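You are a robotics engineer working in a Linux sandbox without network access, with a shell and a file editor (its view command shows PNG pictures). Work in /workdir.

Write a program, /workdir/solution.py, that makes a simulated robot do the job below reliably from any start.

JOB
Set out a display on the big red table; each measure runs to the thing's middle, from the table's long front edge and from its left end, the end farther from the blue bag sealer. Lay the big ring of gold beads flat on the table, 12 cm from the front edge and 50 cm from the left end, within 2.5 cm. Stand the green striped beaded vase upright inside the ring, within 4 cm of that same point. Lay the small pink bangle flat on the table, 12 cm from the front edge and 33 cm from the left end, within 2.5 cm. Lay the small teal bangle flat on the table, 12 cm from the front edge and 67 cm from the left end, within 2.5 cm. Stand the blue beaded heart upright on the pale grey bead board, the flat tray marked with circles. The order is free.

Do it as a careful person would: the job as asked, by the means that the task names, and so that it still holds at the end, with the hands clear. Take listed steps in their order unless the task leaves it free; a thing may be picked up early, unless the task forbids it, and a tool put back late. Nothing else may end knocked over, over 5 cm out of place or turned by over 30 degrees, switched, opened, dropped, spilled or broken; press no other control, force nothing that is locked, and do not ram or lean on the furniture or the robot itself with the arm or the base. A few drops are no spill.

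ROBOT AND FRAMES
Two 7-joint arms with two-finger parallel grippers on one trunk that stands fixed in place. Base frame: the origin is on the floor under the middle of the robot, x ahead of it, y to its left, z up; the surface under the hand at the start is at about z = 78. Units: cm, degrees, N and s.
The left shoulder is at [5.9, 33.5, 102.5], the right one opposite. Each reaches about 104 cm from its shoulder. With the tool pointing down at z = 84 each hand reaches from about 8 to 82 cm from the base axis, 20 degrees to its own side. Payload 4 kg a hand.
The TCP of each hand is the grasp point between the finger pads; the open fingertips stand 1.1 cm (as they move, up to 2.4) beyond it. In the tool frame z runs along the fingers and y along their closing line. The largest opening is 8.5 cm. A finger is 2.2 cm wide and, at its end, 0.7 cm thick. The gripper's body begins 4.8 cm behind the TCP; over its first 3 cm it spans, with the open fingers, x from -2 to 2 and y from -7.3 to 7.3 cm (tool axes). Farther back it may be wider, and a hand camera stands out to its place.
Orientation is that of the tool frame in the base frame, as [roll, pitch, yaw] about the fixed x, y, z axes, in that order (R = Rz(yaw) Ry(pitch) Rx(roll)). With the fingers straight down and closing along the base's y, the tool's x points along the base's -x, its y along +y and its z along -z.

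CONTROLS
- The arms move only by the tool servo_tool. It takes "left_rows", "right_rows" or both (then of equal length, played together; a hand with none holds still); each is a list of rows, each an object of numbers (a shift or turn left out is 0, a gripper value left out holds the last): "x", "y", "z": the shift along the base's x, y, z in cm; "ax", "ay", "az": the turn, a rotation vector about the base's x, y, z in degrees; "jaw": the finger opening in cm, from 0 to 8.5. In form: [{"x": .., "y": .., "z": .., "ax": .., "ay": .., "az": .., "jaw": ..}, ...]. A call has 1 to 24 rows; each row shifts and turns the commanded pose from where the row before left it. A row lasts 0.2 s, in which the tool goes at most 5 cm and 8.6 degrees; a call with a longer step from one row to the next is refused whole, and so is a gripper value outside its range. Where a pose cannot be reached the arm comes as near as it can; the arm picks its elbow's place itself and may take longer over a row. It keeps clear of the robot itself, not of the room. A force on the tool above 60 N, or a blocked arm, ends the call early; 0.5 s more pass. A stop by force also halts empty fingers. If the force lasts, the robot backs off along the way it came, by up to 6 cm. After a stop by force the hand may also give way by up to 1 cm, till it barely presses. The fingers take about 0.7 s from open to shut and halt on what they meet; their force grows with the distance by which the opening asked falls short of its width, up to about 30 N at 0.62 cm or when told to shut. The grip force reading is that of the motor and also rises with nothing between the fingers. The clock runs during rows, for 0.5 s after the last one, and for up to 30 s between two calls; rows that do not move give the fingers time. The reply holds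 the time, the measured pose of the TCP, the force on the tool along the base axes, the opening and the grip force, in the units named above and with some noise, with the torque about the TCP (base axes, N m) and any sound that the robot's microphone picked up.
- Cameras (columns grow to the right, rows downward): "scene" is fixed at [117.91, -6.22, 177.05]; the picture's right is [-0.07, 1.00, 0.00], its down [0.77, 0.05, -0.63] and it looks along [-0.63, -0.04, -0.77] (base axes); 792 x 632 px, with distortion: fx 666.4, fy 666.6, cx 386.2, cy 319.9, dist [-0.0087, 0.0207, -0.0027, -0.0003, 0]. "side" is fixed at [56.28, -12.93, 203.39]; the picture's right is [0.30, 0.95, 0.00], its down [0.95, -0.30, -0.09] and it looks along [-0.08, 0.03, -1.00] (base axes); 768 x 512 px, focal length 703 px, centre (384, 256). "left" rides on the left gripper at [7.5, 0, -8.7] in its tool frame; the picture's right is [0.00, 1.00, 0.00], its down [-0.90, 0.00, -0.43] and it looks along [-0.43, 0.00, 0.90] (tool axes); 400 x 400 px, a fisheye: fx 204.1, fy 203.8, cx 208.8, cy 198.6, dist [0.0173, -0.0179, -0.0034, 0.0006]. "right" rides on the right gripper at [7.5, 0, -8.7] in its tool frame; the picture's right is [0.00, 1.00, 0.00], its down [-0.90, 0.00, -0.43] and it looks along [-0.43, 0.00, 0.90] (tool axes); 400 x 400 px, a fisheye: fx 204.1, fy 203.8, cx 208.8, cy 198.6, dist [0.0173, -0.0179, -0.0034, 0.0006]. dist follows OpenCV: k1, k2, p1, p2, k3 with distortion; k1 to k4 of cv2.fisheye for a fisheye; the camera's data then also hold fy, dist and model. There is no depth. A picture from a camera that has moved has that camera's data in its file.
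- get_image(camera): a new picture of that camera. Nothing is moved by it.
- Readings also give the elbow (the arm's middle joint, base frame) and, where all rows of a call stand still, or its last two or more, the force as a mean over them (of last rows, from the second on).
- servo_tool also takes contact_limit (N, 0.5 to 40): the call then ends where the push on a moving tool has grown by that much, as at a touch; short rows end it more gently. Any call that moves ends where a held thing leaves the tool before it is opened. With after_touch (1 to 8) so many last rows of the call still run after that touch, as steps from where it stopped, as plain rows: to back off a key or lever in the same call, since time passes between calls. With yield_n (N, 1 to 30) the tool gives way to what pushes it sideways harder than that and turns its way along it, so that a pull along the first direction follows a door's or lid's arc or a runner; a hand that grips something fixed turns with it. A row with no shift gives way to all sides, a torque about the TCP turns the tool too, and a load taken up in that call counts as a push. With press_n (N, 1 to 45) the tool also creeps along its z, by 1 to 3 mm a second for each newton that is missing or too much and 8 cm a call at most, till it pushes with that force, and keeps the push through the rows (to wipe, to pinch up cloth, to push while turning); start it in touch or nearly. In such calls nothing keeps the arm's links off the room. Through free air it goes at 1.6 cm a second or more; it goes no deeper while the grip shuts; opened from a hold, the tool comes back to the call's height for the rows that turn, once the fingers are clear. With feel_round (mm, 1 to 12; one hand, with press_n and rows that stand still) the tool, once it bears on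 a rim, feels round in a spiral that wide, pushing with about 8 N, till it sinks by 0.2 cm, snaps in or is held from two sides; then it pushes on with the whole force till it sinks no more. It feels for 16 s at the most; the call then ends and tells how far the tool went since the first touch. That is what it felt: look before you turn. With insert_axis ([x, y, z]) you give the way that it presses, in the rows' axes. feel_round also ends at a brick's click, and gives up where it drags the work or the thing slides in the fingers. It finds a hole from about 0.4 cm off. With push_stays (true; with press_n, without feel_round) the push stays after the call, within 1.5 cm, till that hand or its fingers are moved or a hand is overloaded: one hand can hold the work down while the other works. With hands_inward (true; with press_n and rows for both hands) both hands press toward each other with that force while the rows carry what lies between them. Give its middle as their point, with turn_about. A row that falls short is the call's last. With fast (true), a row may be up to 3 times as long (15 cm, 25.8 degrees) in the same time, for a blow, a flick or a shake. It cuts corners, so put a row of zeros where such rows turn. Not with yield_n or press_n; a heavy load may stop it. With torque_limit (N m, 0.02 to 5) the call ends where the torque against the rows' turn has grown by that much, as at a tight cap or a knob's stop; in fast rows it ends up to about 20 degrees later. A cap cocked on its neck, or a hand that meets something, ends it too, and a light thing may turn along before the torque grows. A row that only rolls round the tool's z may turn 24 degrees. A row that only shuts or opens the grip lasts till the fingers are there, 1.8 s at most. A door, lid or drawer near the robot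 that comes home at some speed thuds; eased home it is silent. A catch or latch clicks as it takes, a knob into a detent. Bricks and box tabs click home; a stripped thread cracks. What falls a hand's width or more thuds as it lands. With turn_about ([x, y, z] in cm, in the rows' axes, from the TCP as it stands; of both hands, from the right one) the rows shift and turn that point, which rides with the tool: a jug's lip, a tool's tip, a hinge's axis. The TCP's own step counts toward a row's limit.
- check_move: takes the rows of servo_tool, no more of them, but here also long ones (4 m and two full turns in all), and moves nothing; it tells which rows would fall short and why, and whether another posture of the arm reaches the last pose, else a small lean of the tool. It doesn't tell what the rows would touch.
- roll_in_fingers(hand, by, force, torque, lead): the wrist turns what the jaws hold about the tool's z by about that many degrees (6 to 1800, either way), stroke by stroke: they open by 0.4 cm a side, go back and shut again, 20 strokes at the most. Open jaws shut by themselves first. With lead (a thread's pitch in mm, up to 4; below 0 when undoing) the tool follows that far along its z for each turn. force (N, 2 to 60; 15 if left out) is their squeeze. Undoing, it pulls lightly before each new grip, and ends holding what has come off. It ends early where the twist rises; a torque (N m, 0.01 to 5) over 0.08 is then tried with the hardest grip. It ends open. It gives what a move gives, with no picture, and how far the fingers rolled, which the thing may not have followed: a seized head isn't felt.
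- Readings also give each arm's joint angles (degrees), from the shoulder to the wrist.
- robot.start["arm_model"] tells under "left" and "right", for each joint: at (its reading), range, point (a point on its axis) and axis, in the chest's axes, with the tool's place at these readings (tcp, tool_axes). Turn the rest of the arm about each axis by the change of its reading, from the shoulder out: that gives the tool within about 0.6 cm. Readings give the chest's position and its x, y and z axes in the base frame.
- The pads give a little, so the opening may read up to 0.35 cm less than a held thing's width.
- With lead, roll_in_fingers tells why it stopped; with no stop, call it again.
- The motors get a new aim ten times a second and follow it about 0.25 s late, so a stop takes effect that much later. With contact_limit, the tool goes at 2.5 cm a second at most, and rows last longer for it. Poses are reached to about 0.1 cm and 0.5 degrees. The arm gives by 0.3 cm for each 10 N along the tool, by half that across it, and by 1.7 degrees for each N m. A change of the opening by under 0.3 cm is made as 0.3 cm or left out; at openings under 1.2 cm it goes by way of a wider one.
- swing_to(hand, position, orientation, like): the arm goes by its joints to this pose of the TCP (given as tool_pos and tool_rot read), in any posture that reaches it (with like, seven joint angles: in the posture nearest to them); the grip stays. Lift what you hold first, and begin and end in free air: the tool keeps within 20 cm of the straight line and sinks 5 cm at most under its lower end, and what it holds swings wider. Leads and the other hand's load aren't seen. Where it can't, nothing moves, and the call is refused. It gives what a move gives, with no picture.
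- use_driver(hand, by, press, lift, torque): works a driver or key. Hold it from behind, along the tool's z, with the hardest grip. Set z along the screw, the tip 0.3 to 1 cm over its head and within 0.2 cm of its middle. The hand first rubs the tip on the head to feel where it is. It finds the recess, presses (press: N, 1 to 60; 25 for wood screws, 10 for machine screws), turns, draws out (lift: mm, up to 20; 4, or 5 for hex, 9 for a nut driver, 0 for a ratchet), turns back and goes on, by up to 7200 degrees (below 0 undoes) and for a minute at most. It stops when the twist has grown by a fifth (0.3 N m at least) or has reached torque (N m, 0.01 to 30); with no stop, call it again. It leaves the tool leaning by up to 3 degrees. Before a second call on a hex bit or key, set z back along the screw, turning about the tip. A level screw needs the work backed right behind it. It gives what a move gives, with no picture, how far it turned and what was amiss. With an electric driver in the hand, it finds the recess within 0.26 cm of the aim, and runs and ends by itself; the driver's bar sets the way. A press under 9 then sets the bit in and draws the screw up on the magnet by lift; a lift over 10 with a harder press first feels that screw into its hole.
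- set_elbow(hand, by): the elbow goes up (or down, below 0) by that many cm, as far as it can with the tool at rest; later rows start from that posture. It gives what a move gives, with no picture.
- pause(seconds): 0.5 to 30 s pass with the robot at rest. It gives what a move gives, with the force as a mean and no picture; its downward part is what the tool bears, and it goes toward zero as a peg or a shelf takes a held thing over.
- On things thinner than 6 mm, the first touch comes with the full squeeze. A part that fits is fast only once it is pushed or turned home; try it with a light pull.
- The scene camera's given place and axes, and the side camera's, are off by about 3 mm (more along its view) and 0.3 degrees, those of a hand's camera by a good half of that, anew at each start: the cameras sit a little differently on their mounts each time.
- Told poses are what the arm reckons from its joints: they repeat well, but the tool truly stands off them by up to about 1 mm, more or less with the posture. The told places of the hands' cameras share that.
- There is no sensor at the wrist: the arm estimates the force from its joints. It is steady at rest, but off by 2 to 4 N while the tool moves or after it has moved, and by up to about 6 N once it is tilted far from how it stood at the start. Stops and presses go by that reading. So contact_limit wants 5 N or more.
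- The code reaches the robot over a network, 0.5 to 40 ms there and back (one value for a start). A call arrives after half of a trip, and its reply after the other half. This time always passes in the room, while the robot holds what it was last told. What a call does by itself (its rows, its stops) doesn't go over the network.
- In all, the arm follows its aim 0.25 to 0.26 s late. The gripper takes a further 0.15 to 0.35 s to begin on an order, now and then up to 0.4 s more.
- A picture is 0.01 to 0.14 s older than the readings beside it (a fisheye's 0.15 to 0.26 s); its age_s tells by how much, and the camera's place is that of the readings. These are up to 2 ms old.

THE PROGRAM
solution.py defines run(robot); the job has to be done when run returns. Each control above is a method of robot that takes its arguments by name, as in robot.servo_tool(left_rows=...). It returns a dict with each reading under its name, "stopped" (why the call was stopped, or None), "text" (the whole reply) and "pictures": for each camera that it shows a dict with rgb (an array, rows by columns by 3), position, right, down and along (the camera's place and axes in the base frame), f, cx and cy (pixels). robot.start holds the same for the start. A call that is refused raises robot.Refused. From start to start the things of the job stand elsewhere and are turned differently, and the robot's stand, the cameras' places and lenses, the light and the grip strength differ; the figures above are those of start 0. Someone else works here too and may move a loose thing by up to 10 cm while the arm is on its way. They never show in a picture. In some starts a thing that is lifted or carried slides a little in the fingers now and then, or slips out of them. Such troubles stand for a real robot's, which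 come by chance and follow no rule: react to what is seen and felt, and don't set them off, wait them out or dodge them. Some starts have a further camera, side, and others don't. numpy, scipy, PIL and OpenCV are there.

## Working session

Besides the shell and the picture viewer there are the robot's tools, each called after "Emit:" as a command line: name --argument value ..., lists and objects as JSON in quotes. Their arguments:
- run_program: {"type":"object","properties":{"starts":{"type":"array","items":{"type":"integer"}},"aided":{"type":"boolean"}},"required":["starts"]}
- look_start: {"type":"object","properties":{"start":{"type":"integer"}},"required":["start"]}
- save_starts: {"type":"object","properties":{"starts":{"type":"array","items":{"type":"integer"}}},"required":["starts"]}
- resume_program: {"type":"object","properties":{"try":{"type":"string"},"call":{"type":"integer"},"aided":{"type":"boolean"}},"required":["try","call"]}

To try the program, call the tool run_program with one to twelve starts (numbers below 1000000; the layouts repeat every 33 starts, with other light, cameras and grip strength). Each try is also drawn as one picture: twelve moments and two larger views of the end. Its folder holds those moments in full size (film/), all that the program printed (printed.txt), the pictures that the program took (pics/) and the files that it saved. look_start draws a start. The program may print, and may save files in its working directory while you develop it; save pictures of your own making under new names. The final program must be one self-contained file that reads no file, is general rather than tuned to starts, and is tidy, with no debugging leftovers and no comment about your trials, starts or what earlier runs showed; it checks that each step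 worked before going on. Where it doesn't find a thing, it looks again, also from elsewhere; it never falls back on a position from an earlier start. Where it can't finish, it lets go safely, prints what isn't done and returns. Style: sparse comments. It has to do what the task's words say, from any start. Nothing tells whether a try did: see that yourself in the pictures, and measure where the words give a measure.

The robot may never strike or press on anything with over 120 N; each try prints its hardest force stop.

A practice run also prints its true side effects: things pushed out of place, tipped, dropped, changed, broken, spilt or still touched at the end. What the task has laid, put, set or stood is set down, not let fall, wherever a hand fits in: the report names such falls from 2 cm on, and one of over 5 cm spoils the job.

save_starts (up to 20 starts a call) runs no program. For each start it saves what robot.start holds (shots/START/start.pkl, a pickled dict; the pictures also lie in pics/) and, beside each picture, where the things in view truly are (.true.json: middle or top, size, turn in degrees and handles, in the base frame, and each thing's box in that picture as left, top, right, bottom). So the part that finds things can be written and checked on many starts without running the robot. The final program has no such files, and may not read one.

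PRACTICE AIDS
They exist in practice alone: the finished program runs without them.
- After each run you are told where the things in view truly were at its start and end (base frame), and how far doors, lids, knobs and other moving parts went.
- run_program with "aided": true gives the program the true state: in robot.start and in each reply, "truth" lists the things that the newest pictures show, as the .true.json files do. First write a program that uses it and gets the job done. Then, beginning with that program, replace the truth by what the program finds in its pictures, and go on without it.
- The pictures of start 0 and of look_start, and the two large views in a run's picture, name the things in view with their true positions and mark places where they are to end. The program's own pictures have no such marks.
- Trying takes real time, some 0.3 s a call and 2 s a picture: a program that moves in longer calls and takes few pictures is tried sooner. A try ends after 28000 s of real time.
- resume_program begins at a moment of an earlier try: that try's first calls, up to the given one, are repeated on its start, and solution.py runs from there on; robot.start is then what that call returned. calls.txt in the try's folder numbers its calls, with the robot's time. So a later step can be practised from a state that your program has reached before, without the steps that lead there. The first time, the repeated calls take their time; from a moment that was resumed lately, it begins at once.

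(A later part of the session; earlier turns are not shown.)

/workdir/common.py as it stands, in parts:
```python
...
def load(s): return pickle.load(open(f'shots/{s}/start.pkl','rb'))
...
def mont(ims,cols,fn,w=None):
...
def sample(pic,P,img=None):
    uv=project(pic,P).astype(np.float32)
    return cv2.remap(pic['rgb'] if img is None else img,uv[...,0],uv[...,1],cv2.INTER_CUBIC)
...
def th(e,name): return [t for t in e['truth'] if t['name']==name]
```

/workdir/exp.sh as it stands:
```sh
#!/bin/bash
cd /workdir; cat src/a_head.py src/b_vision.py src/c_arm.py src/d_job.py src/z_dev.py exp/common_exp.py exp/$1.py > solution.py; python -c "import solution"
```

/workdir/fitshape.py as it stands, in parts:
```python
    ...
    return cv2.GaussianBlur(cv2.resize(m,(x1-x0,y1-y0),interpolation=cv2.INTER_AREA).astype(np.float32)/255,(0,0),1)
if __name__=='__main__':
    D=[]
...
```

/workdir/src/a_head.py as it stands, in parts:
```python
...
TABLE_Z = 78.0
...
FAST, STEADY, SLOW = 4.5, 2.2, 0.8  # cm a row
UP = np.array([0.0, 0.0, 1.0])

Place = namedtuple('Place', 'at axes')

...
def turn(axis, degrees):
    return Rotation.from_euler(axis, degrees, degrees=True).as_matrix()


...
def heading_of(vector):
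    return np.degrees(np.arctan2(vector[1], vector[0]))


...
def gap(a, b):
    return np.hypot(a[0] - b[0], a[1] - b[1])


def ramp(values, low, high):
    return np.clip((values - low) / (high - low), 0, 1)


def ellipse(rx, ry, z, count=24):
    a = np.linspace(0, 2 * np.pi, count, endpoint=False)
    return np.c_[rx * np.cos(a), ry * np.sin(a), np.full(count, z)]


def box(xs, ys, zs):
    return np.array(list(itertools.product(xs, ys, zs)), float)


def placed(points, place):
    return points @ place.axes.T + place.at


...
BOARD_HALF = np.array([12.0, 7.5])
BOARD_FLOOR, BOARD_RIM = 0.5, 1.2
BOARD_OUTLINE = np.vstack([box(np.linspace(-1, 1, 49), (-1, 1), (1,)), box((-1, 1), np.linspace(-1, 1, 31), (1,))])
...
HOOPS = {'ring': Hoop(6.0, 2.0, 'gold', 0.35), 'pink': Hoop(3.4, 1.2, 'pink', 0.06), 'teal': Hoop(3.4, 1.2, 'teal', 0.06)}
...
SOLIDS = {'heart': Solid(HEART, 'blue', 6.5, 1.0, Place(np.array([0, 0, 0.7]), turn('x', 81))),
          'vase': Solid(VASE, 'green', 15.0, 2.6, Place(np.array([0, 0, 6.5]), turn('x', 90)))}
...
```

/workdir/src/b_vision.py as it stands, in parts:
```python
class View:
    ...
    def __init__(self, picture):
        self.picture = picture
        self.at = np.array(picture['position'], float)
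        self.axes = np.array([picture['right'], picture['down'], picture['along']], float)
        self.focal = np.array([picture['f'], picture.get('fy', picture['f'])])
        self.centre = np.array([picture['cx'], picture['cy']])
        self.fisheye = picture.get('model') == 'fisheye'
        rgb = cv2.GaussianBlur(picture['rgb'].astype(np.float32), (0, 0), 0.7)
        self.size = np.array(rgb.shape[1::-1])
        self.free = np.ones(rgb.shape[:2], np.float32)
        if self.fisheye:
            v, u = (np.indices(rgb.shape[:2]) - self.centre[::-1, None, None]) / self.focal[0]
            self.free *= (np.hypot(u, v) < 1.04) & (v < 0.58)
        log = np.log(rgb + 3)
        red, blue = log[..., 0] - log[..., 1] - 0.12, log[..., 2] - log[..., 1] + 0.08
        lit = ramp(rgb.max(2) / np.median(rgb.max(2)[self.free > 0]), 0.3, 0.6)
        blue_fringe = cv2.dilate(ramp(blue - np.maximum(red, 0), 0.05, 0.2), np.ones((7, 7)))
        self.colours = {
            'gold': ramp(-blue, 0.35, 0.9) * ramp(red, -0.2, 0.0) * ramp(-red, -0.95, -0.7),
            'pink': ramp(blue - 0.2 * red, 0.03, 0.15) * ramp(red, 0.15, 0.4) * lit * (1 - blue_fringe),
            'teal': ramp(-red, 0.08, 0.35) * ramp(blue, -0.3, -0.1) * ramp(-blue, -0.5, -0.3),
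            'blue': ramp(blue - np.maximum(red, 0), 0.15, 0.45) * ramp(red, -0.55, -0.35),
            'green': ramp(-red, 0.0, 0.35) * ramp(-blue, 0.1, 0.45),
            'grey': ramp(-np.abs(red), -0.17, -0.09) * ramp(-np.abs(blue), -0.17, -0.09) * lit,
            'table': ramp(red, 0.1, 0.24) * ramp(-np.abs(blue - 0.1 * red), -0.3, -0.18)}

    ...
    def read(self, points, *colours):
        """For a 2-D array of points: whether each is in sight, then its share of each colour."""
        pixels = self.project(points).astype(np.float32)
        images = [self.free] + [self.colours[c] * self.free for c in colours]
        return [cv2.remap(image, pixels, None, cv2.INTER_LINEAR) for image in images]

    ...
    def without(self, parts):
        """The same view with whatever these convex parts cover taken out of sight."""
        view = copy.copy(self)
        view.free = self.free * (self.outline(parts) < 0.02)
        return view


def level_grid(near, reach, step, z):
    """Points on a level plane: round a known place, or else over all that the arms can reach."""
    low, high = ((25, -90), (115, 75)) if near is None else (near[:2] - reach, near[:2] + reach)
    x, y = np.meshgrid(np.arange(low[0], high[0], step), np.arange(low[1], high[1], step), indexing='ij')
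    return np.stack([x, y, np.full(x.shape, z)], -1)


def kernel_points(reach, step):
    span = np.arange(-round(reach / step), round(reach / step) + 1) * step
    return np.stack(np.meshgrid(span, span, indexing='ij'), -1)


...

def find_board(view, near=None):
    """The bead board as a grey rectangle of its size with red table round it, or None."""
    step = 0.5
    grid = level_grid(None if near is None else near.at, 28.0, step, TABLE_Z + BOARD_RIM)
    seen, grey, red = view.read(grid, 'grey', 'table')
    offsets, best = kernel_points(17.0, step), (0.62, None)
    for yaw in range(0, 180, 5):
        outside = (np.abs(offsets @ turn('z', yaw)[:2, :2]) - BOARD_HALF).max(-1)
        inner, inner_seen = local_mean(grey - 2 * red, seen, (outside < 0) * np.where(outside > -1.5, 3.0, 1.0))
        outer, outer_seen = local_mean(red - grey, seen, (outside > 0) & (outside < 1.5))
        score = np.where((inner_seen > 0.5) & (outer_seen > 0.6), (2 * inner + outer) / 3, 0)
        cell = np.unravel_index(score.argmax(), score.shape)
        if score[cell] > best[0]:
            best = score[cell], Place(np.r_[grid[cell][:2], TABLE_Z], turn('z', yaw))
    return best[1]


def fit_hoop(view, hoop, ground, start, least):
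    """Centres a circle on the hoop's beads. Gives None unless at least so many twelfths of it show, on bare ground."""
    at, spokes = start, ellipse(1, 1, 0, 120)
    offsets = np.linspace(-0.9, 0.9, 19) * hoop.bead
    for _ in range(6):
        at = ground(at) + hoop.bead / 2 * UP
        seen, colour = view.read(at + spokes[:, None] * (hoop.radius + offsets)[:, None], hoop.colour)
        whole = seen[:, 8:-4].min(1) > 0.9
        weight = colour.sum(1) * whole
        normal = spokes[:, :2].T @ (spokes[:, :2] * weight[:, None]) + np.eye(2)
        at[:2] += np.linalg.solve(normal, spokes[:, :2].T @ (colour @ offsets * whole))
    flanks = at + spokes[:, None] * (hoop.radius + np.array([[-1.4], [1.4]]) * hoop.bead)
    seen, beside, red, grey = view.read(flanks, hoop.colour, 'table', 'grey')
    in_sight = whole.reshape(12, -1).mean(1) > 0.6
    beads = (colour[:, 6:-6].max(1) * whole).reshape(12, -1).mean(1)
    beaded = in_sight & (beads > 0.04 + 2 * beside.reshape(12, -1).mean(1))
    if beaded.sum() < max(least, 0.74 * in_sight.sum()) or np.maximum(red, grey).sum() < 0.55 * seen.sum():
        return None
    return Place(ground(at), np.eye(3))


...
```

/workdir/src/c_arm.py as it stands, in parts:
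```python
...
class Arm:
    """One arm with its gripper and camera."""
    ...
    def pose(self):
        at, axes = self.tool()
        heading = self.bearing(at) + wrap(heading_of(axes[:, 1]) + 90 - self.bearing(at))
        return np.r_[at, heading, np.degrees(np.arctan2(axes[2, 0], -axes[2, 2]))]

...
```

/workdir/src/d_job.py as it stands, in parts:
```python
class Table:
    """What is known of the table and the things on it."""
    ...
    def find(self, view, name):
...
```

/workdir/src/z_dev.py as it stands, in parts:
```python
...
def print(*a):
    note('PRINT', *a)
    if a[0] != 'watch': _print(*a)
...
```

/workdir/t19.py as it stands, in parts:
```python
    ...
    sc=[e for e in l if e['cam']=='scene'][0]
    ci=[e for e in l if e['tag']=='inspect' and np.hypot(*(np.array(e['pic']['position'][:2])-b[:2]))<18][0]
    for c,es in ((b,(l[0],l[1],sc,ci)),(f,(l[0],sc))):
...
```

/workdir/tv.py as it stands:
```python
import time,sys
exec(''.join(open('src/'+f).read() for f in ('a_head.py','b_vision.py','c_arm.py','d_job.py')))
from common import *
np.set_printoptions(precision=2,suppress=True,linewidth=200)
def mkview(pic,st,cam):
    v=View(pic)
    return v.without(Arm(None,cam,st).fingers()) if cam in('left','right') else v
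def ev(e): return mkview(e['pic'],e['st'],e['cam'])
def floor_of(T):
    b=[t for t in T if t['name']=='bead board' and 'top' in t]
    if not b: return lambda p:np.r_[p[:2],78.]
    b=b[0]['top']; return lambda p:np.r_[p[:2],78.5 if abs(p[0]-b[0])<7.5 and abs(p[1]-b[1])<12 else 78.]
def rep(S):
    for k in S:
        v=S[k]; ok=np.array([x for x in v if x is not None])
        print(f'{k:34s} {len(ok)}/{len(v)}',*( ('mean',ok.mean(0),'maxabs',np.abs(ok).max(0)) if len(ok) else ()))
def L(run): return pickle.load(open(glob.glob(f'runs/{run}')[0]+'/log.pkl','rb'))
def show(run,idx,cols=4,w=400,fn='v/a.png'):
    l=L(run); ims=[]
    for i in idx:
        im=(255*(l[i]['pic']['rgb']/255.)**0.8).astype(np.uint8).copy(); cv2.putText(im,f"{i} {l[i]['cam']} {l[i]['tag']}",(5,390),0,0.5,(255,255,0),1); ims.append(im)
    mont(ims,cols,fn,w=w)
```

View /workdir/v/a.png

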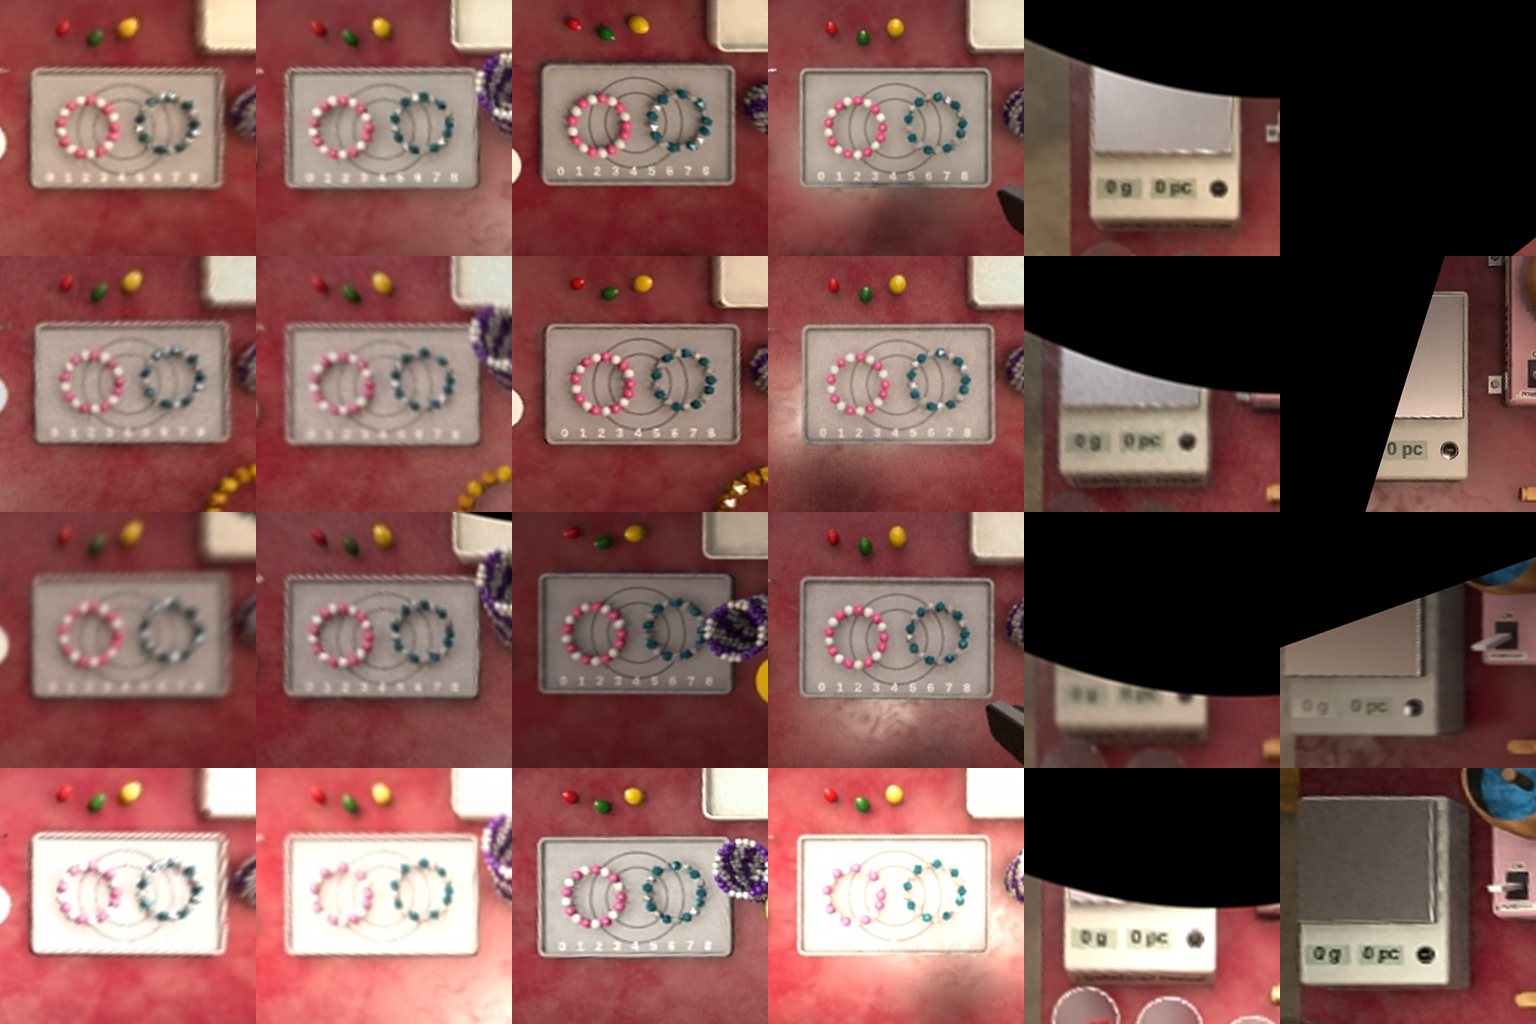

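```bash
cd /workdir && cat > t20.py <<'E'
from tv import *
R=[]
for d in sorted(glob.glob('runs/008*')+glob.glob('runs/013*')):
    l=pickle.load(open(d+'/log.pkl','rb'))
    b=np.array([t for e in l for t in e['truth'] if t['name']=='bead board' and 'top' in t][0]['top'])
    for e in l[:2]:
        rgb=e['pic']['rgb'].astype(float)
        g=np.log(rgb[330:395,150:260].reshape(-1,3).mean(0)+3)
        P=np.vstack([box(np.linspace(4.5,6,4),np.linspace(-10,-5,9),(0,)),box(np.linspace(4.5,6,4),np.linspace(5,10,9),(0,))])+b
        bb=np.log(np.median(sample(e['pic'],P[None])[0],0)+3.)
        R.append([g[0]-g[1],g[2]-g[1],np.exp(g[1]),bb[0]-bb[1],bb[2]-bb[1],np.exp(bb[1])])
        print(d[-2:],e['cam'][0],np.array(R[-1]))
R=np.array(R); ok=R[:,5]<230
print(R[ok].mean(0),R[ok].std(0),(R[ok,3:5]-R[ok,:2]).mean(0),(R[ok,3:5]-R[ok,:2]).std(0))
E
python3 t20.py
```

```text
40 l [  0.12  -0.04  29.93   0.09  -0.08 192.  ]
40 r [  0.13  -0.04  29.17   0.1   -0.08 179.  ]
41 l [  0.13  -0.05  28.11   0.13  -0.12 197.5 ]
41 r [  0.12  -0.01  26.74   0.11  -0.09 200.  ]
44 l [  0.12  -0.05  29.     0.11  -0.08 182.  ]
44 r [  0.13  -0.06  23.     0.12  -0.09 157.  ]
45 l [  0.15  -0.04  32.25   0.14  -0.08 168.  ]
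45 r [  0.14  -0.06  32.42   0.16  -0.09 143.  ]
46 l [  0.26  -0.06  24.89   0.21  -0.11 198.  ]
46 r [  0.17  -0.02  31.56   0.16  -0.08 196.  ]
47 l [  0.12  -0.01  25.62   0.11  -0.06 164.  ]
47 r [  0.11   0.    27.94   0.11  -0.05 164.5 ]
48 l [  0.17  -0.05  30.08   0.11  -0.09 183.  ]
48 r [  0.1   -0.03  33.78   0.07  -0.07 215.5 ]
50 l [  0.07  -0.01  28.14   0.07  -0.07 187.  ]
50 r [  0.09  -0.02  27.71   0.1   -0.07 169.  ]
51 l [  0.13  -0.01  34.48   0.09  -0.05 208.  ]
51 r [  0.15  -0.02  31.56   0.12  -0.06 190.  ]
52 l [  0.16   0.01  36.62   0.12  -0.02 165.  ]
52 r [  0.13   0.02  40.87   0.11  -0.02 168.  ]
53 l [  0.2   -0.07  30.69   0.19  -0.13 163.  ]
53 r [  0.13   0.01  21.48   0.13  -0.07 142.  ]
54 l [  0.14  -0.08  29.12   0.14  -0.11 172.  ]
54 r [  0.06  -0.02  28.35   0.09  -0.07 169.  ]
57 l [  0.15  -0.03  31.63   0.12  -0.06 148.  ]
57 r [  0.09  -0.01  31.23   0.1   -0.05 147.5 ]
58 l [  0.13  -0.02  26.94   0.09  -0.06 177.5 ]
58 r [  0.22  -0.09  24.05   0.17  -0.11 159.  ]
59 l [  0.13  -0.05  33.46   0.09  -0.08 228.  ]
59 r [  0.15  -0.07  28.47   0.13  -0.08 209.5 ]
60 l [  0.12  -0.01  27.33   0.11  -0.05 156.  ]
60 r [  0.11  -0.    31.84   0.13  -0.04 172.  ]
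61 l [  0.17  -0.03  31.79   0.    -0.02 258.  ]
61 r [  0.19  -0.05  35.61   0.    -0.03 258.  ]
62 l [  0.17  -0.07  27.09   0.14  -0.09 131.5 ]
62 r [  0.14  -0.05  24.64   0.13  -0.06 120.  ]
[  0.14  -0.03  29.42   0.12  -0.07 174.16] [ 0.04  0.03  3.88  0.03  0.02 24.08] [-0.02 -0.04] [0.02 0.02]
```

```bash
cd /workdir && cat t10.py; cat > t21.py <<'E'
from tv import *
for d in ['runs/008_start46','runs/013_start58','runs/013_start61','runs/013_start52']:
    l=pickle.load(open(d+'/log.pkl','rb')); R=[]
    for e in l:
        if e['cam'] in('left','right'):
            g=np.log(e['pic']['rgb'][330:395,150:260].reshape(-1,3).mean(0)+3); R.append([e['cam']=='left',Arm(None,e['cam'],e['st']).pose()[4]>70,g[0]-g[1],g[2]-g[1],np.exp(g[1])])
    R=np.array(R)
    for c in (0,1):
        for lv in (0,1):
            s=R[(R[:,0]==c)&(R[:,1]==lv),2:]
            if len(s): print(d[-2:],c,lv,len(s),s.mean(0),s.min(0),s.max(0))
E
python3 t21.py
```

```text
from tv import *
from collections import defaultdict
S=defaultdict(list); bad=[]
for e in logs():
    if e['cam'] not in('left','right') or e['tag'] in ('vase at','vase held','vase near'): continue
    v=ev(e); T=Table(); fl=floor_of(e['truth']); T.ground=fl
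    for k,n in (('heart','beaded heart'),('vase','striped beaded vase')):
        for t in th(e,n): T.where[k]=Place(np.array(t['centre'])-(0,0,5.45 if k=='heart' else 15.35),turn('z',t['yaw']))
    bs=sorted([np.array(t['centre']) for t in th(e,'bead bangle')],key=lambda c:-c[1]); rg=[np.array(t['centre']) for t in th(e,'bead ring')]
    tr={'ring':rg[0] if rg else None}
    if len(bs)==2: tr.update(pink=bs[0],teal=bs[1])
    for k,c in tr.items():
        if c is None or c[2]>79.4: continue
        seen=v.read(placed(ellipse(HOOPS[k].radius,HOOPS[k].radius,0),Place(c,np.eye(3)))[None])[0].mean()
        for near in (False,True):
            T.where.pop(k,None)
            if near: T.where[k]=Place(c+(0.5,-0.5,0),np.eye(3))
            p=T.find(v,k); d=np.linalg.norm(c-v.at)
            if p is not None and gap(p.at,c)>1.5: bad.append((e['run'][5:],e['tag'],k,near,p.at-c,round(d),round(seen,1)))
            elif seen>0.6: S[f"{k} {'near' if near else 'any'} {int(d//15)*15}"].append(None if p is None else (p.at-c)[:2])
rep(dict(sorted(S.items()))); print(len(bad)); [print(b) for b in bad[:25]]
46 0 0 25 [ 0.22 -0.04 32.14] [ 0.15 -0.1  22.82] [ 0.45 -0.02 47.36]
46 0 1 5 [ 0.21 -0.13 39.7 ] [ 0.18 -0.16 28.48] [ 0.24 -0.11 56.57]
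46 1 0 20 [ 0.28 -0.07 25.49] [ 0.18 -0.09 19.4 ] [ 0.41 -0.03 34.73]
58 0 0 19 [ 0.27 -0.09 25.65] [ 0.21 -0.11 18.96] [ 0.47 -0.08 32.61]
58 0 1 5 [ 0.22 -0.17 36.65] [ 0.19 -0.19 30.03] [ 0.26 -0.16 47.56]
58 1 0 20 [ 0.15 -0.02 27.33] [ 0.08 -0.04 20.11] [ 0.29 -0.01 34.2 ]
61 0 0 52 [ 0.23 -0.07 33.31] [ 0.13 -0.12 21.15] [ 0.5  -0.05 51.81]
61 0 1 5 [ 0.15 -0.12 68.39] [ 0.14 -0.13 47.5 ] [ 0.16 -0.12 89.98]
61 1 0 35 [ 0.17 -0.04 30.51] [ 0.1  -0.09 17.04] [ 0.31 -0.02 44.73]
52 0 0 13 [ 0.15  0.02 34.18] [ 0.13  0.   23.58] [ 0.23  0.02 40.87]
52 0 1 5 [ 0.13 -0.07 56.29] [ 0.12 -0.07 41.63] [ 0.13 -0.06 63.13]
52 1 0 33 [ 0.17  0.01 35.37] [ 0.12 -0.03 20.88] [ 0.33  0.02 43.83]
```

```bash
cd /workdir && cat > t22.py <<'E'
# hoop finder evaluation on job logs: python3 t22.py pattern [names]
from tv import *
from collections import defaultdict
from multiprocessing import Pool
names=sys.argv[2].split(',') if len(sys.argv)>2 else ['pink','teal','ring']
def one(d):
    S=defaultdict(list); bad=[]; miss=[]; seenpose=set()
    for i,e in enumerate(pickle.load(open(d+'/log.pkl','rb'))):
        if e['cam'] not in('left','right') or not e['truth']: continue
        key=(e['cam'],tuple(np.round(e['pic']['position'])),tuple(tuple(np.round(t['centre'])) for t in th(e,'bead bangle')+th(e,'bead ring')))
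        if key in seenpose: continue
        seenpose.add(key)
        v=ev(e); T=Table(); T.ground=floor_of(e['truth'])
        for k,n in (('heart','beaded heart'),('vase','striped beaded vase')):
            for t in th(e,n):
                if t['tilt']<15: T.where[k]=Place(np.array(t['centre'])-(0,0,5.45 if k=='heart' else 15.35),turn('z',t['yaw']))
        tr={'ring':None,'pink':None,'teal':None}; allb=[np.array(t['centre']) for t in th(e,'bead bangle')]
        for t in th(e,'bead ring'): tr['ring']=np.array(t['centre'])
        if len(allb)==2: tr['pink'],tr['teal']=allb
        elif len(allb)==1: tr['teal' if v.read(placed(ellipse(3.4,3.4,0,60),Place(allb[0],np.eye(3)))[None],'teal')[1].mean()>0.04 else 'pink']=allb[0]
        for k in names:
            c=tr[k]
            if c is not None and c[2]>79.4: continue
            vv=v.without([placed(part,T.where[o]) for o in SOLIDS if o in T.where for part in SOLIDS[o].parts])
            seen=0 if c is None else vv.read(placed(ellipse(HOOPS[k].radius,HOOPS[k].radius,0),Place(c,np.eye(3)))[None])[0].mean()
            for near in (False,True):
                T.where.pop(k,None)
                if near and c is None: continue
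                if near: T.where[k]=Place(c+(0.5,-0.5,0),np.eye(3))
                p=T.find(v,k); dd=0 if c is None else np.linalg.norm(c-v.at)
                if p is not None and (gap(p.at,c)>1.5 if c is not None else (k=='ring' or all(gap(p.at,b)>1.5 for b in allb))): bad.append((d[5:],i,e['tag'],k,near,p.at[:2].round(1),None if c is None else c[:2],round(seen,1)))
                elif seen>0.7 and dd<70:
                    S[f"{k} {'near' if near else 'any'} {min(int(dd//15)*15,45)}"].append(None if p is None else (p.at-c)[:2])
                    if p is None and near and dd<45: miss.append((d[5:],i,e['tag'],k,round(dd)))
            T.where.pop(k,None)
    return S,bad,miss
if __name__=='__main__':
    ds=[d for p in sys.argv[1].split(',') for d in sorted(glob.glob('runs/'+p+'*'))]
    with Pool(2) as P: R=P.map(one,ds,1)
    S=defaultdict(list)
    for s,_,_ in R:
        for k in s: S[k]+=s[k]
    rep(dict(sorted(S.items()))); bad=sum([r[1] for r in R],[]); miss=sum([r[2] for r in R],[])
    print('bad',len(bad)); [print(*b) for b in bad[:14]]; print('miss',len(miss)); [print(*b) for b in miss[:14]]
E
export OMP_NUM_THREADS=1 OPENBLAS_NUM_THREADS=1; time python3 t22.py 008,013 pink,teal
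```

```text
pink any 0                         10/17 mean [-0.01  0.02] maxabs [0.19 0.24]
pink any 15                        67/67 mean [ 0.05 -0.02] maxabs [0.53 0.46]
pink any 30                        72/77 mean [0.08 0.09] maxabs [0.47 0.5 ]
pink any 45                        167/215 mean [0.09 0.21] maxabs [0.82 0.89]
pink near 0                        17/17 mean [-0.01  0.04] maxabs [0.36 0.27]
pink near 15                       67/67 mean [ 0.05 -0.02] maxabs [0.53 0.46]
pink near 30                       75/77 mean [0.06 0.1 ] maxabs [0.47 0.72]
pink near 45                       170/215 mean [0.1  0.21] maxabs [0.82 0.89]
teal any 0                         14/20 mean [-0.03  0.08] maxabs [0.36 0.29]
teal any 15                        79/79 mean [0.01 0.04] maxabs [0.31 0.55]
teal any 30                        99/100 mean [0.01 0.13] maxabs [0.36 0.42]
teal any 45                        118/219 mean [0.09 0.15] maxabs [0.7  0.61]
teal near 0                        20/20 mean [-0.02  0.06] maxabs [0.36 0.29]
teal near 15                       79/79 mean [0.01 0.04] maxabs [0.31 0.55]
teal near 30                       100/100 mean [0.01 0.13] maxabs [0.36 0.42]
teal near 45                       128/219 mean [0.09 0.16] maxabs [0.69 0.61]
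bad 9
008_start47 6 take>aim pink False [ 56.5 -35.6] [75.2  5. ] 0.0
008_start47 46 take>aim teal False [ 75.7 -28.9] [51.6 -6.8] 1.0
013_start51 7 take pink False [ 51.5 -39.9] [77.4  0. ] 0.0
013_start51 23 take>aim pink False [ 95.8 -34.3] [46.8 23.5] 0.0
013_start51 24 take>aim pink False [ 95.8 -34. ] [46.8 23.5] 0.0
013_start51 37 put>watch pink False [ 95.8 -34. ] [46.8 23.5] 0.0
013_start52 55 take>aim teal False [105.8 -64.4] [ 46.8 -10.9] 0.0
013_start58 23 take>aim pink False [ 96.  -34.1] [47.  23.4] 0.0
013_start58 37 put>watch pink False [ 96.  -34.2] [47.  23.4] 0.0
miss 2
013_start61 29 inspect pink 33
013_start61 54 inspect pink 33
real	1m20.233s
user	2m29.337s
sys	0m7.775s
```

```bash
cd /workdir && cat > t23.py <<'E'
from tv import *
ims=[]
for run in ('013_start61','008_start46','013_start52','008_start47','013_start58','013_start51'):
    l=L(run)
    for mode in (0,1):
        im=np.full((400,400,3),255,np.uint8)
        def px(r,b): return np.c_[(r+0.4)*220,300-b*400].astype(int)
        for a in np.arange(-0.4,1.5,0.2): cv2.line(im,(int((a+0.4)*220),0),(int((a+0.4)*220),400),(0,0,0) if abs(a)<.01 else (220,220,220))
        for a in np.arange(-0.2,0.8,0.1): cv2.line(im,(0,int(300-a*400)),(400,int(300-a*400)),(0,0,0) if abs(a)<.01 else (220,220,220))
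        P=[]
        for e in l:
            if e['cam'] not in('left','right') or e['tag'] not in ('inspect','take>aim'): continue
            bs=th(e,'bead bangle')
            if len(bs)<2: continue
            c=np.array(bs[0]['centre'])
            if np.linalg.norm(c-e['pic']['position'])>36 or (c[2]>78.9)!=(mode==0): continue
            v=ev(e); rgb=cv2.GaussianBlur(e['pic']['rgb'].astype(np.float32),(0,0),0.7)
            rgb=np.minimum(rgb*np.exp([-0.12,0,0.08]),226).astype(np.float32)
            for k,(r,col) in enumerate(((5.2,(0,150,0)),(1.8,(0,150,0)),(3.4,(255,0,200)))):
                pts=placed(ellipse(r,r,0,120),Place(c,np.eye(3)))[None]; s=v.read(pts)[0][0]>0.9
                lg=np.log(sample(e['pic'],pts,rgb)[0][s].clip(0)+3)
                P+=[(k,tuple(p),col) for p in px(lg[:,0]-lg[:,1],lg[:,2]-lg[:,1]).tolist()]
        for k,p,col in sorted(P,key=lambda a:-a[0]): cv2.circle(im,p,1,col,-1)
        cv2.putText(im,run[-2:]+(' board',' table')[mode],(200,390),0,0.6,(0,0,0),1); ims.append(im)
mont(ims,4,'v/a.png')
E
python3 t23.py
```

```text
(no output)
```

View /workdir/v/a.png

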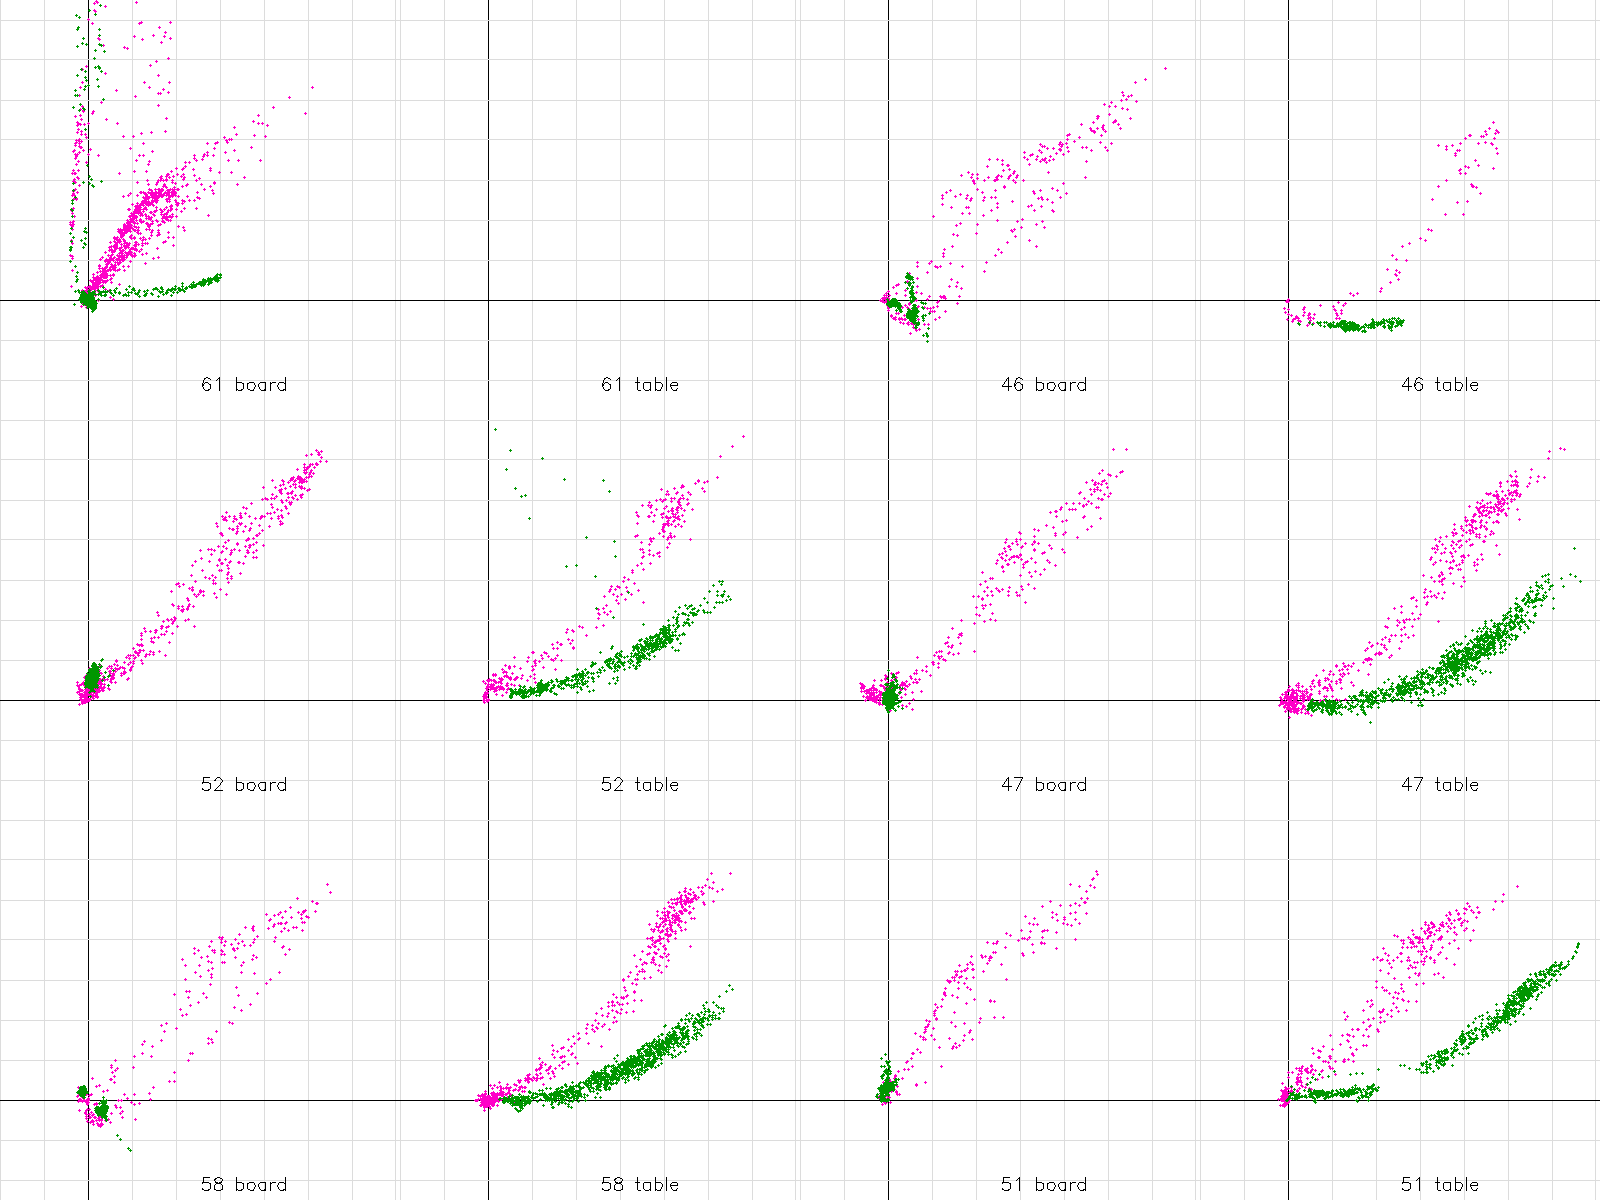

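```bash
cd /workdir && python3 - <<'E'
import re
s=open('src/b_vision.py').read()
s=s.replace("""        log = np.log(rgb + 3)
        red, blue = log[..., 0] - log[..., 1] - 0.12, log[..., 2] - log[..., 1] + 0.08
""","""        log = np.log(np.minimum(rgb * WHITE_BALANCE, 255 * WHITE_BALANCE.min()) + 3)
        red, blue = log[..., 0] - log[..., 1], log[..., 2] - log[..., 1]
        bluer_than_table = blue - 0.22 * red ** 2
""")
s=s.replace("""ramp(blue - 0.2 * red, 0.03, 0.15) * ramp(red, 0.15, 0.4) * lit""","""ramp(bluer_than_table, 0.06, 0.18) * ramp(red, 0.06, 0.2) * lit""")
s=s.replace("""ramp(-np.abs(blue - 0.1 * red), -0.3, -0.18)}""","""ramp(-np.abs(bluer_than_table), -0.3, -0.18)}""")
open('src/b_vision.py','w').write(s)
s=open('src/a_head.py').read()
s=s.replace("UP = np.array([0.0, 0.0, 1.0])\n","UP = np.array([0.0, 0.0, 1.0])\nWHITE_BALANCE = np.array([0.885, 1.0, 1.085], np.float32)\n")
open('src/a_head.py','w').write(s)
E
export OMP_NUM_THREADS=1 OPENBLAS_NUM_THREADS=1; time python3 t22.py 008,013
```

```text
pink any 0                         9/17 mean [-0.03  0.01] maxabs [0.2  0.23]
pink any 15                        67/67 mean [ 0.05 -0.02] maxabs [0.5  0.49]
pink any 30                        77/77 mean [0.07 0.1 ] maxabs [0.48 0.98]
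pink any 45                        196/215 mean [0.08 0.22] maxabs [0.69 0.87]
pink near 0                        17/17 mean [-0.01  0.04] maxabs [0.34 0.28]
pink near 15                       67/67 mean [ 0.05 -0.02] maxabs [0.5  0.49]
pink near 30                       77/77 mean [0.07 0.1 ] maxabs [0.48 0.98]
pink near 45                       201/215 mean [0.08 0.22] maxabs [0.69 0.87]
ring any 0                         18/18 mean [-0.01  0.08] maxabs [0.27 0.58]
ring any 15                        38/38 mean [0.01 0.06] maxabs [0.52 0.44]
ring any 30                        118/122 mean [0.04 0.01] maxabs [0.6  0.83]
ring any 45                        187/187 mean [0.08 0.15] maxabs [0.46 0.9 ]
ring near 0                        18/18 mean [-0.01  0.08] maxabs [0.27 0.56]
ring near 15                       38/38 mean [0.01 0.06] maxabs [0.52 0.44]
ring near 30                       121/122 mean [0.04 0.02] maxabs [0.6  0.83]
ring near 45                       187/187 mean [0.08 0.15] maxabs [0.46 0.9 ]
teal any 0                         14/20 mean [-0.03  0.08] maxabs [0.36 0.29]
teal any 15                        79/79 mean [0.01 0.04] maxabs [0.31 0.55]
teal any 30                        99/100 mean [0.01 0.13] maxabs [0.36 0.42]
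teal any 45                        114/219 mean [0.08 0.16] maxabs [0.64 0.61]
teal near 0                        20/20 mean [-0.02  0.06] maxabs [0.36 0.29]
teal near 15                       79/79 mean [0.01 0.04] maxabs [0.31 0.55]
teal near 30                       100/100 mean [0.01 0.13] maxabs [0.36 0.42]
teal near 45                       128/219 mean [0.08 0.16] maxabs [0.64 0.61]
bad 5
008_start47 46 take>aim teal False [ 75.6 -28.7] [51.6 -6.8] 1.0
013_start52 55 take>aim teal False [105.8 -64.4] [ 46.8 -10.9] 0.0
013_start54 31 take>aim pink False [ 71.9 -22.7] [47.2 23. ] 0.0
013_start57 45 take>aim pink True [57.9 24.5] [57.  23.2] 1.0
013_start57 47 take>aim pink True [57.9 24.6] [57.  23.2] 1.0
miss 1
013_start53 35 take>aim ring 34
real	1m42.565s
user	3m12.112s
sys	0m9.017s
```

```bash
cd /workdir && cat > t24.py <<'E'
from tv import *
ims=[];ims2=[]
for a in sys.argv[1:]:
    run,i,c=a.split(':'); e=L(run)[int(i)]; v=ev(e)
    ims.append(e['pic']['rgb']); ims2.append((255*v.colours[c]*v.free+40*(v.free<0.5)).astype(np.uint8))
mont(ims+ims2,len(ims),'v/a.png')
E
python3 t24.py 013_start57:45:pink 013_start54:31:pink 008_start47:46:teal 013_start53:35:gold
```

```text
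(no output)
```

View /workdir/v/a.png

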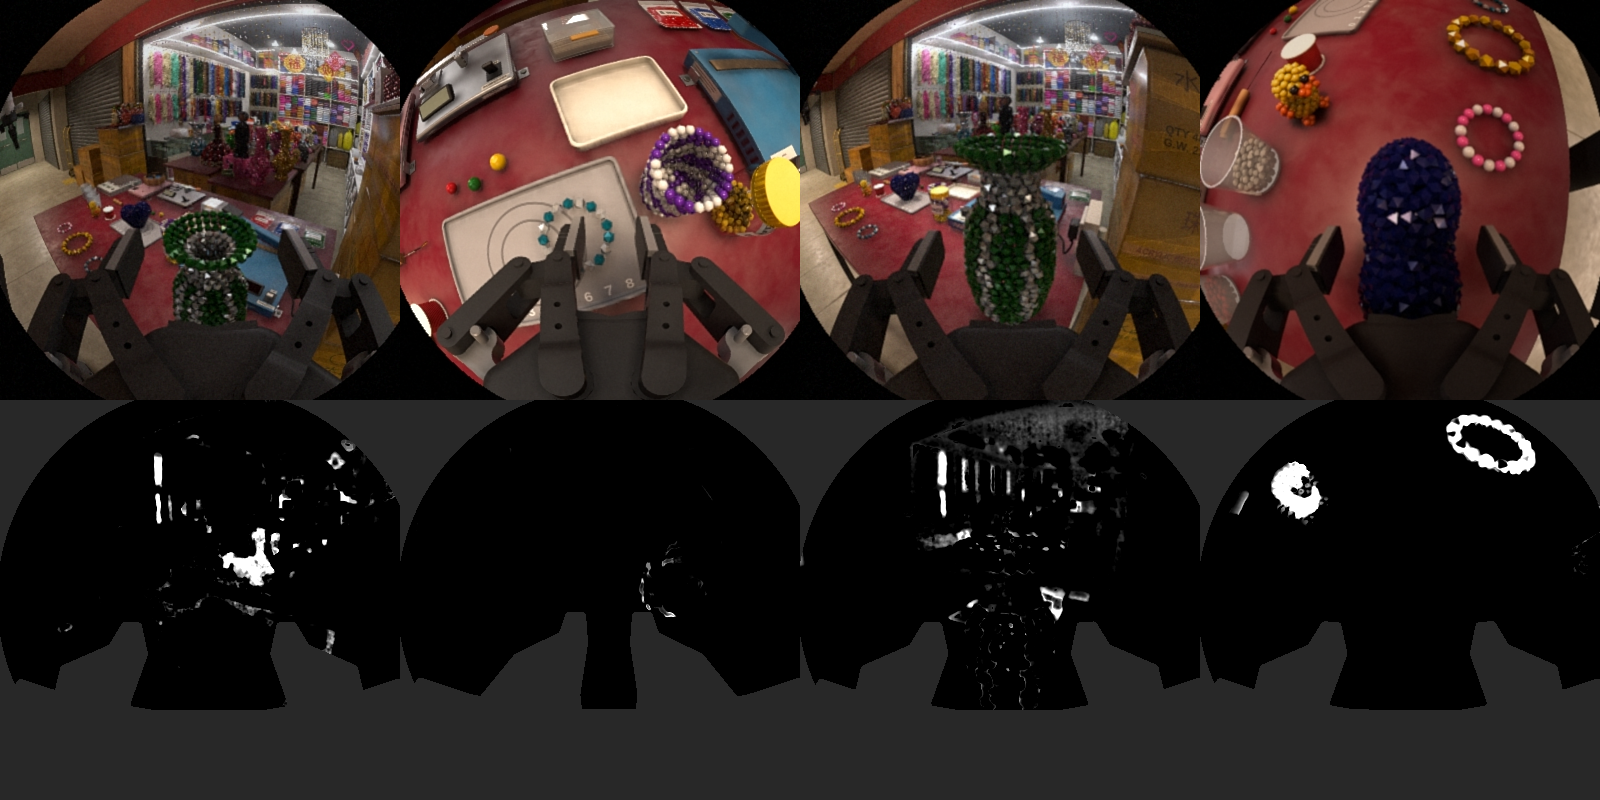

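```bash
cd /workdir && python3 - <<'E'
s=open('src/b_vision.py').read()
a=s.index('def find_board'); b=s.index('def fit_hoop')
s=s[:a]+'''def find_board(view, near=None):
    """The bead board by its grey edges against the red table, or None. Near a known place one corner will do."""
    step = 0.5
    grid = level_grid(None if near is None else near.at, 30.0, step, TABLE_Z + BOARD_RIM)
    _, grey, red = view.read(grid, 'grey', 'table')
    offsets, best = kernel_points(16.0, step), (0.0, None)

    def band(within_side, outside):
        weights = (within_side & (np.abs(outside) < 0.75)).astype(np.float32)
        return cv2.filter2D(grey - red, -1, weights / weights.sum(), borderType=cv2.BORDER_CONSTANT)

    for yaw in range(0, 180, 5):
        local, edges = offsets @ turn('z', yaw)[:2, :2], np.zeros((2, 2) + grey.shape)
        for axis, end in itertools.product((0, 1), (0, 1)):
            side = np.abs(local[..., 1 - axis]) < BOARD_HALF[1 - axis]
            outside = (2 * end - 1) * local[..., axis] - BOARD_HALF[axis]
            edges[axis, end] = np.minimum(band(side, outside + 0.75), -band(side, outside - 0.75))
        weakest = edges.min((0, 1)) if near is None else edges.max(1).min(0)
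        score = edges.sum((0, 1)) * (weakest > 0.2)
        if near is not None:
            score *= np.linalg.norm((grid - near.at)[..., :2], axis=-1) < 12
        cell = np.unravel_index(score.argmax(), score.shape)
        if score[cell] > best[0]:
            best = score[cell], Place(np.r_[grid[cell][:2], TABLE_Z], turn('z', yaw)), weakest[cell]
    global DBG; DBG=best
    return best[1]


'''+s[b:]
s=s.replace("np.maximum(red, grey).sum() < 0.55 * seen.sum():","(np.maximum(red, grey).sum(1) < 0.5 * seen.sum(1) - 3).any():")
open('src/b_vision.py','w').write(s)
E
cat > t25.py <<'E'
# board finder evaluation
import tv
from tv import *
from collections import defaultdict
from multiprocessing import Pool
def one(d):
    R=[]; seenpose=set(); l=pickle.load(open(d+'/log.pkl','rb')); b=None
    for i,e in enumerate(l):
        bb=[t for t in e['truth'] or [] if t['name']=='bead board' and 'top' in t]
        if bb: b=bb[0]
        if e['cam'] not in('left','right') or e['tag'].startswith('take') or b is None: continue
        key=(e['cam'],tuple(np.round(e['pic']['position'])))
        if key in seenpose and 'watch' not in e['tag']: continue
        seenpose.add(key)
        v=ev(e); T=Table(); c=np.array(b['top'])-(0,0,.5)
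        for k,n in (('heart','beaded heart'),('vase','striped beaded vase')):
            for t in th(e,n):
                if t['tilt']<15: T.where[k]=Place(np.array(t['centre'])-(0,0,5.45 if k=='heart' else 15.35),turn('z',t['yaw']))
        P=Place(c,turn('z',b['yaw'])); seen=v.read(placed(BOARD_OUTLINE,P)[None])[0].mean()
        for near in (False,True):
            if near: T.where['board']=Place(c+(3,-4,0),P.axes)
            p=T.find(v,'board'); D=tv.DBG
            R.append((d[5:],i,e['tag'],near,seen,None if p is None else np.r_[(p.at-c)[:2],(heading_of(p.axes[:,0])-b['yaw']+90)%180-90],D[0],D[2] if p else 0))
    return R
if __name__=='__main__':
    ds=[d for p in sys.argv[1].split(',') for d in sorted(glob.glob('runs/'+p+'*'))]
    with Pool(2) as P: R=sum(P.map(one,ds,1),[])
    for near in (False,True):
        r=[x for x in R if x[3]==near]
        good=[x for x in r if x[5] is not None and np.hypot(*x[5][:2])<2]; bad=[x for x in r if x[5] is not None and np.hypot(*x[5][:2])>=2]
        miss=[x for x in r if x[5] is None and x[4]>0.95]
        print('near',near,'good',len(good),'score',np.percentile([x[6] for x in good],[0,5,25,50]),'weakest',np.percentile([x[7] for x in good],[0,5,25,50]),'err',np.abs([x[5] for x in good]).max(0),'bad',len(bad),'miss',len(miss))
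        for x in sorted(bad,key=lambda x:-x[6])[:8]: print('  bad',*x[:3],'%.1f'%x[4],x[5],'%.2f %.2f'%x[6:])
        print('  miss',[(x[0][-2:],x[1],x[2][:7]) for x in miss[:20]])
E
export OMP_NUM_THREADS=1 OPENBLAS_NUM_THREADS=1; time python3 t25.py 008,013
```

```text
near False good 166 score [1.3  1.79 2.41 2.74] weakest [0.2  0.22 0.41 0.54] err [0.8 1.2 5. ] bad 0 miss 29
  miss [('40', 37, 'put>wat'), ('40', 49, 'put>wat'), ('41', 37, 'put>wat'), ('41', 44, 'inspect'), ('41', 49, 'put>wat'), ('44', 37, 'put>wat'), ('44', 44, 'inspect'), ('44', 49, 'put>wat'), ('45', 47, 'put>wat'), ('45', 59, 'put>wat'), ('46', 13, 'inspect'), ('46', 45, 'put>wat'), ('46', 57, 'put>wat'), ('47', 37, 'put>wat'), ('47', 44, 'inspect'), ('47', 49, 'put>wat'), ('48', 44, 'inspect'), ('51', 13, 'inspect'), ('52', 52, 'inspect'), ('53', 0, 'survey')]
near True good 252 score [0.46 0.83 1.65 2.41] weakest [0.21 0.27 0.57 0.69] err [1.  1.5 5. ] bad 30 miss 0
  bad 008_start44 8 inspect 0.4 [  4.5   4.  -90. ] 1.50 0.51
  bad 008_start41 8 inspect 0.4 [  4.5   4.  -90. ] 1.49 0.55
  bad 013_start54 8 inspect 0.4 [  4.   4. -90.] 1.48 0.53
  bad 013_start57 8 inspect 0.4 [  4.5   4.5 -90. ] 1.40 0.43
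  bad 008_start47 56 inspect 0.4 [  4.   -4.5 -90. ] 1.38 0.52
  bad 008_start46 0 survey 0.9 [  4.5  -3.  -90. ] 1.35 0.47
  bad 013_start48 26 inspect 0.4 [  4.   -4.5 -90. ] 1.35 0.46
  bad 013_start60 26 inspect 0.4 [  4.5  -4.  -90. ] 1.31 0.38
  miss []
real	3m41.206s
user	7m18.026s
sys	0m0.645s
```

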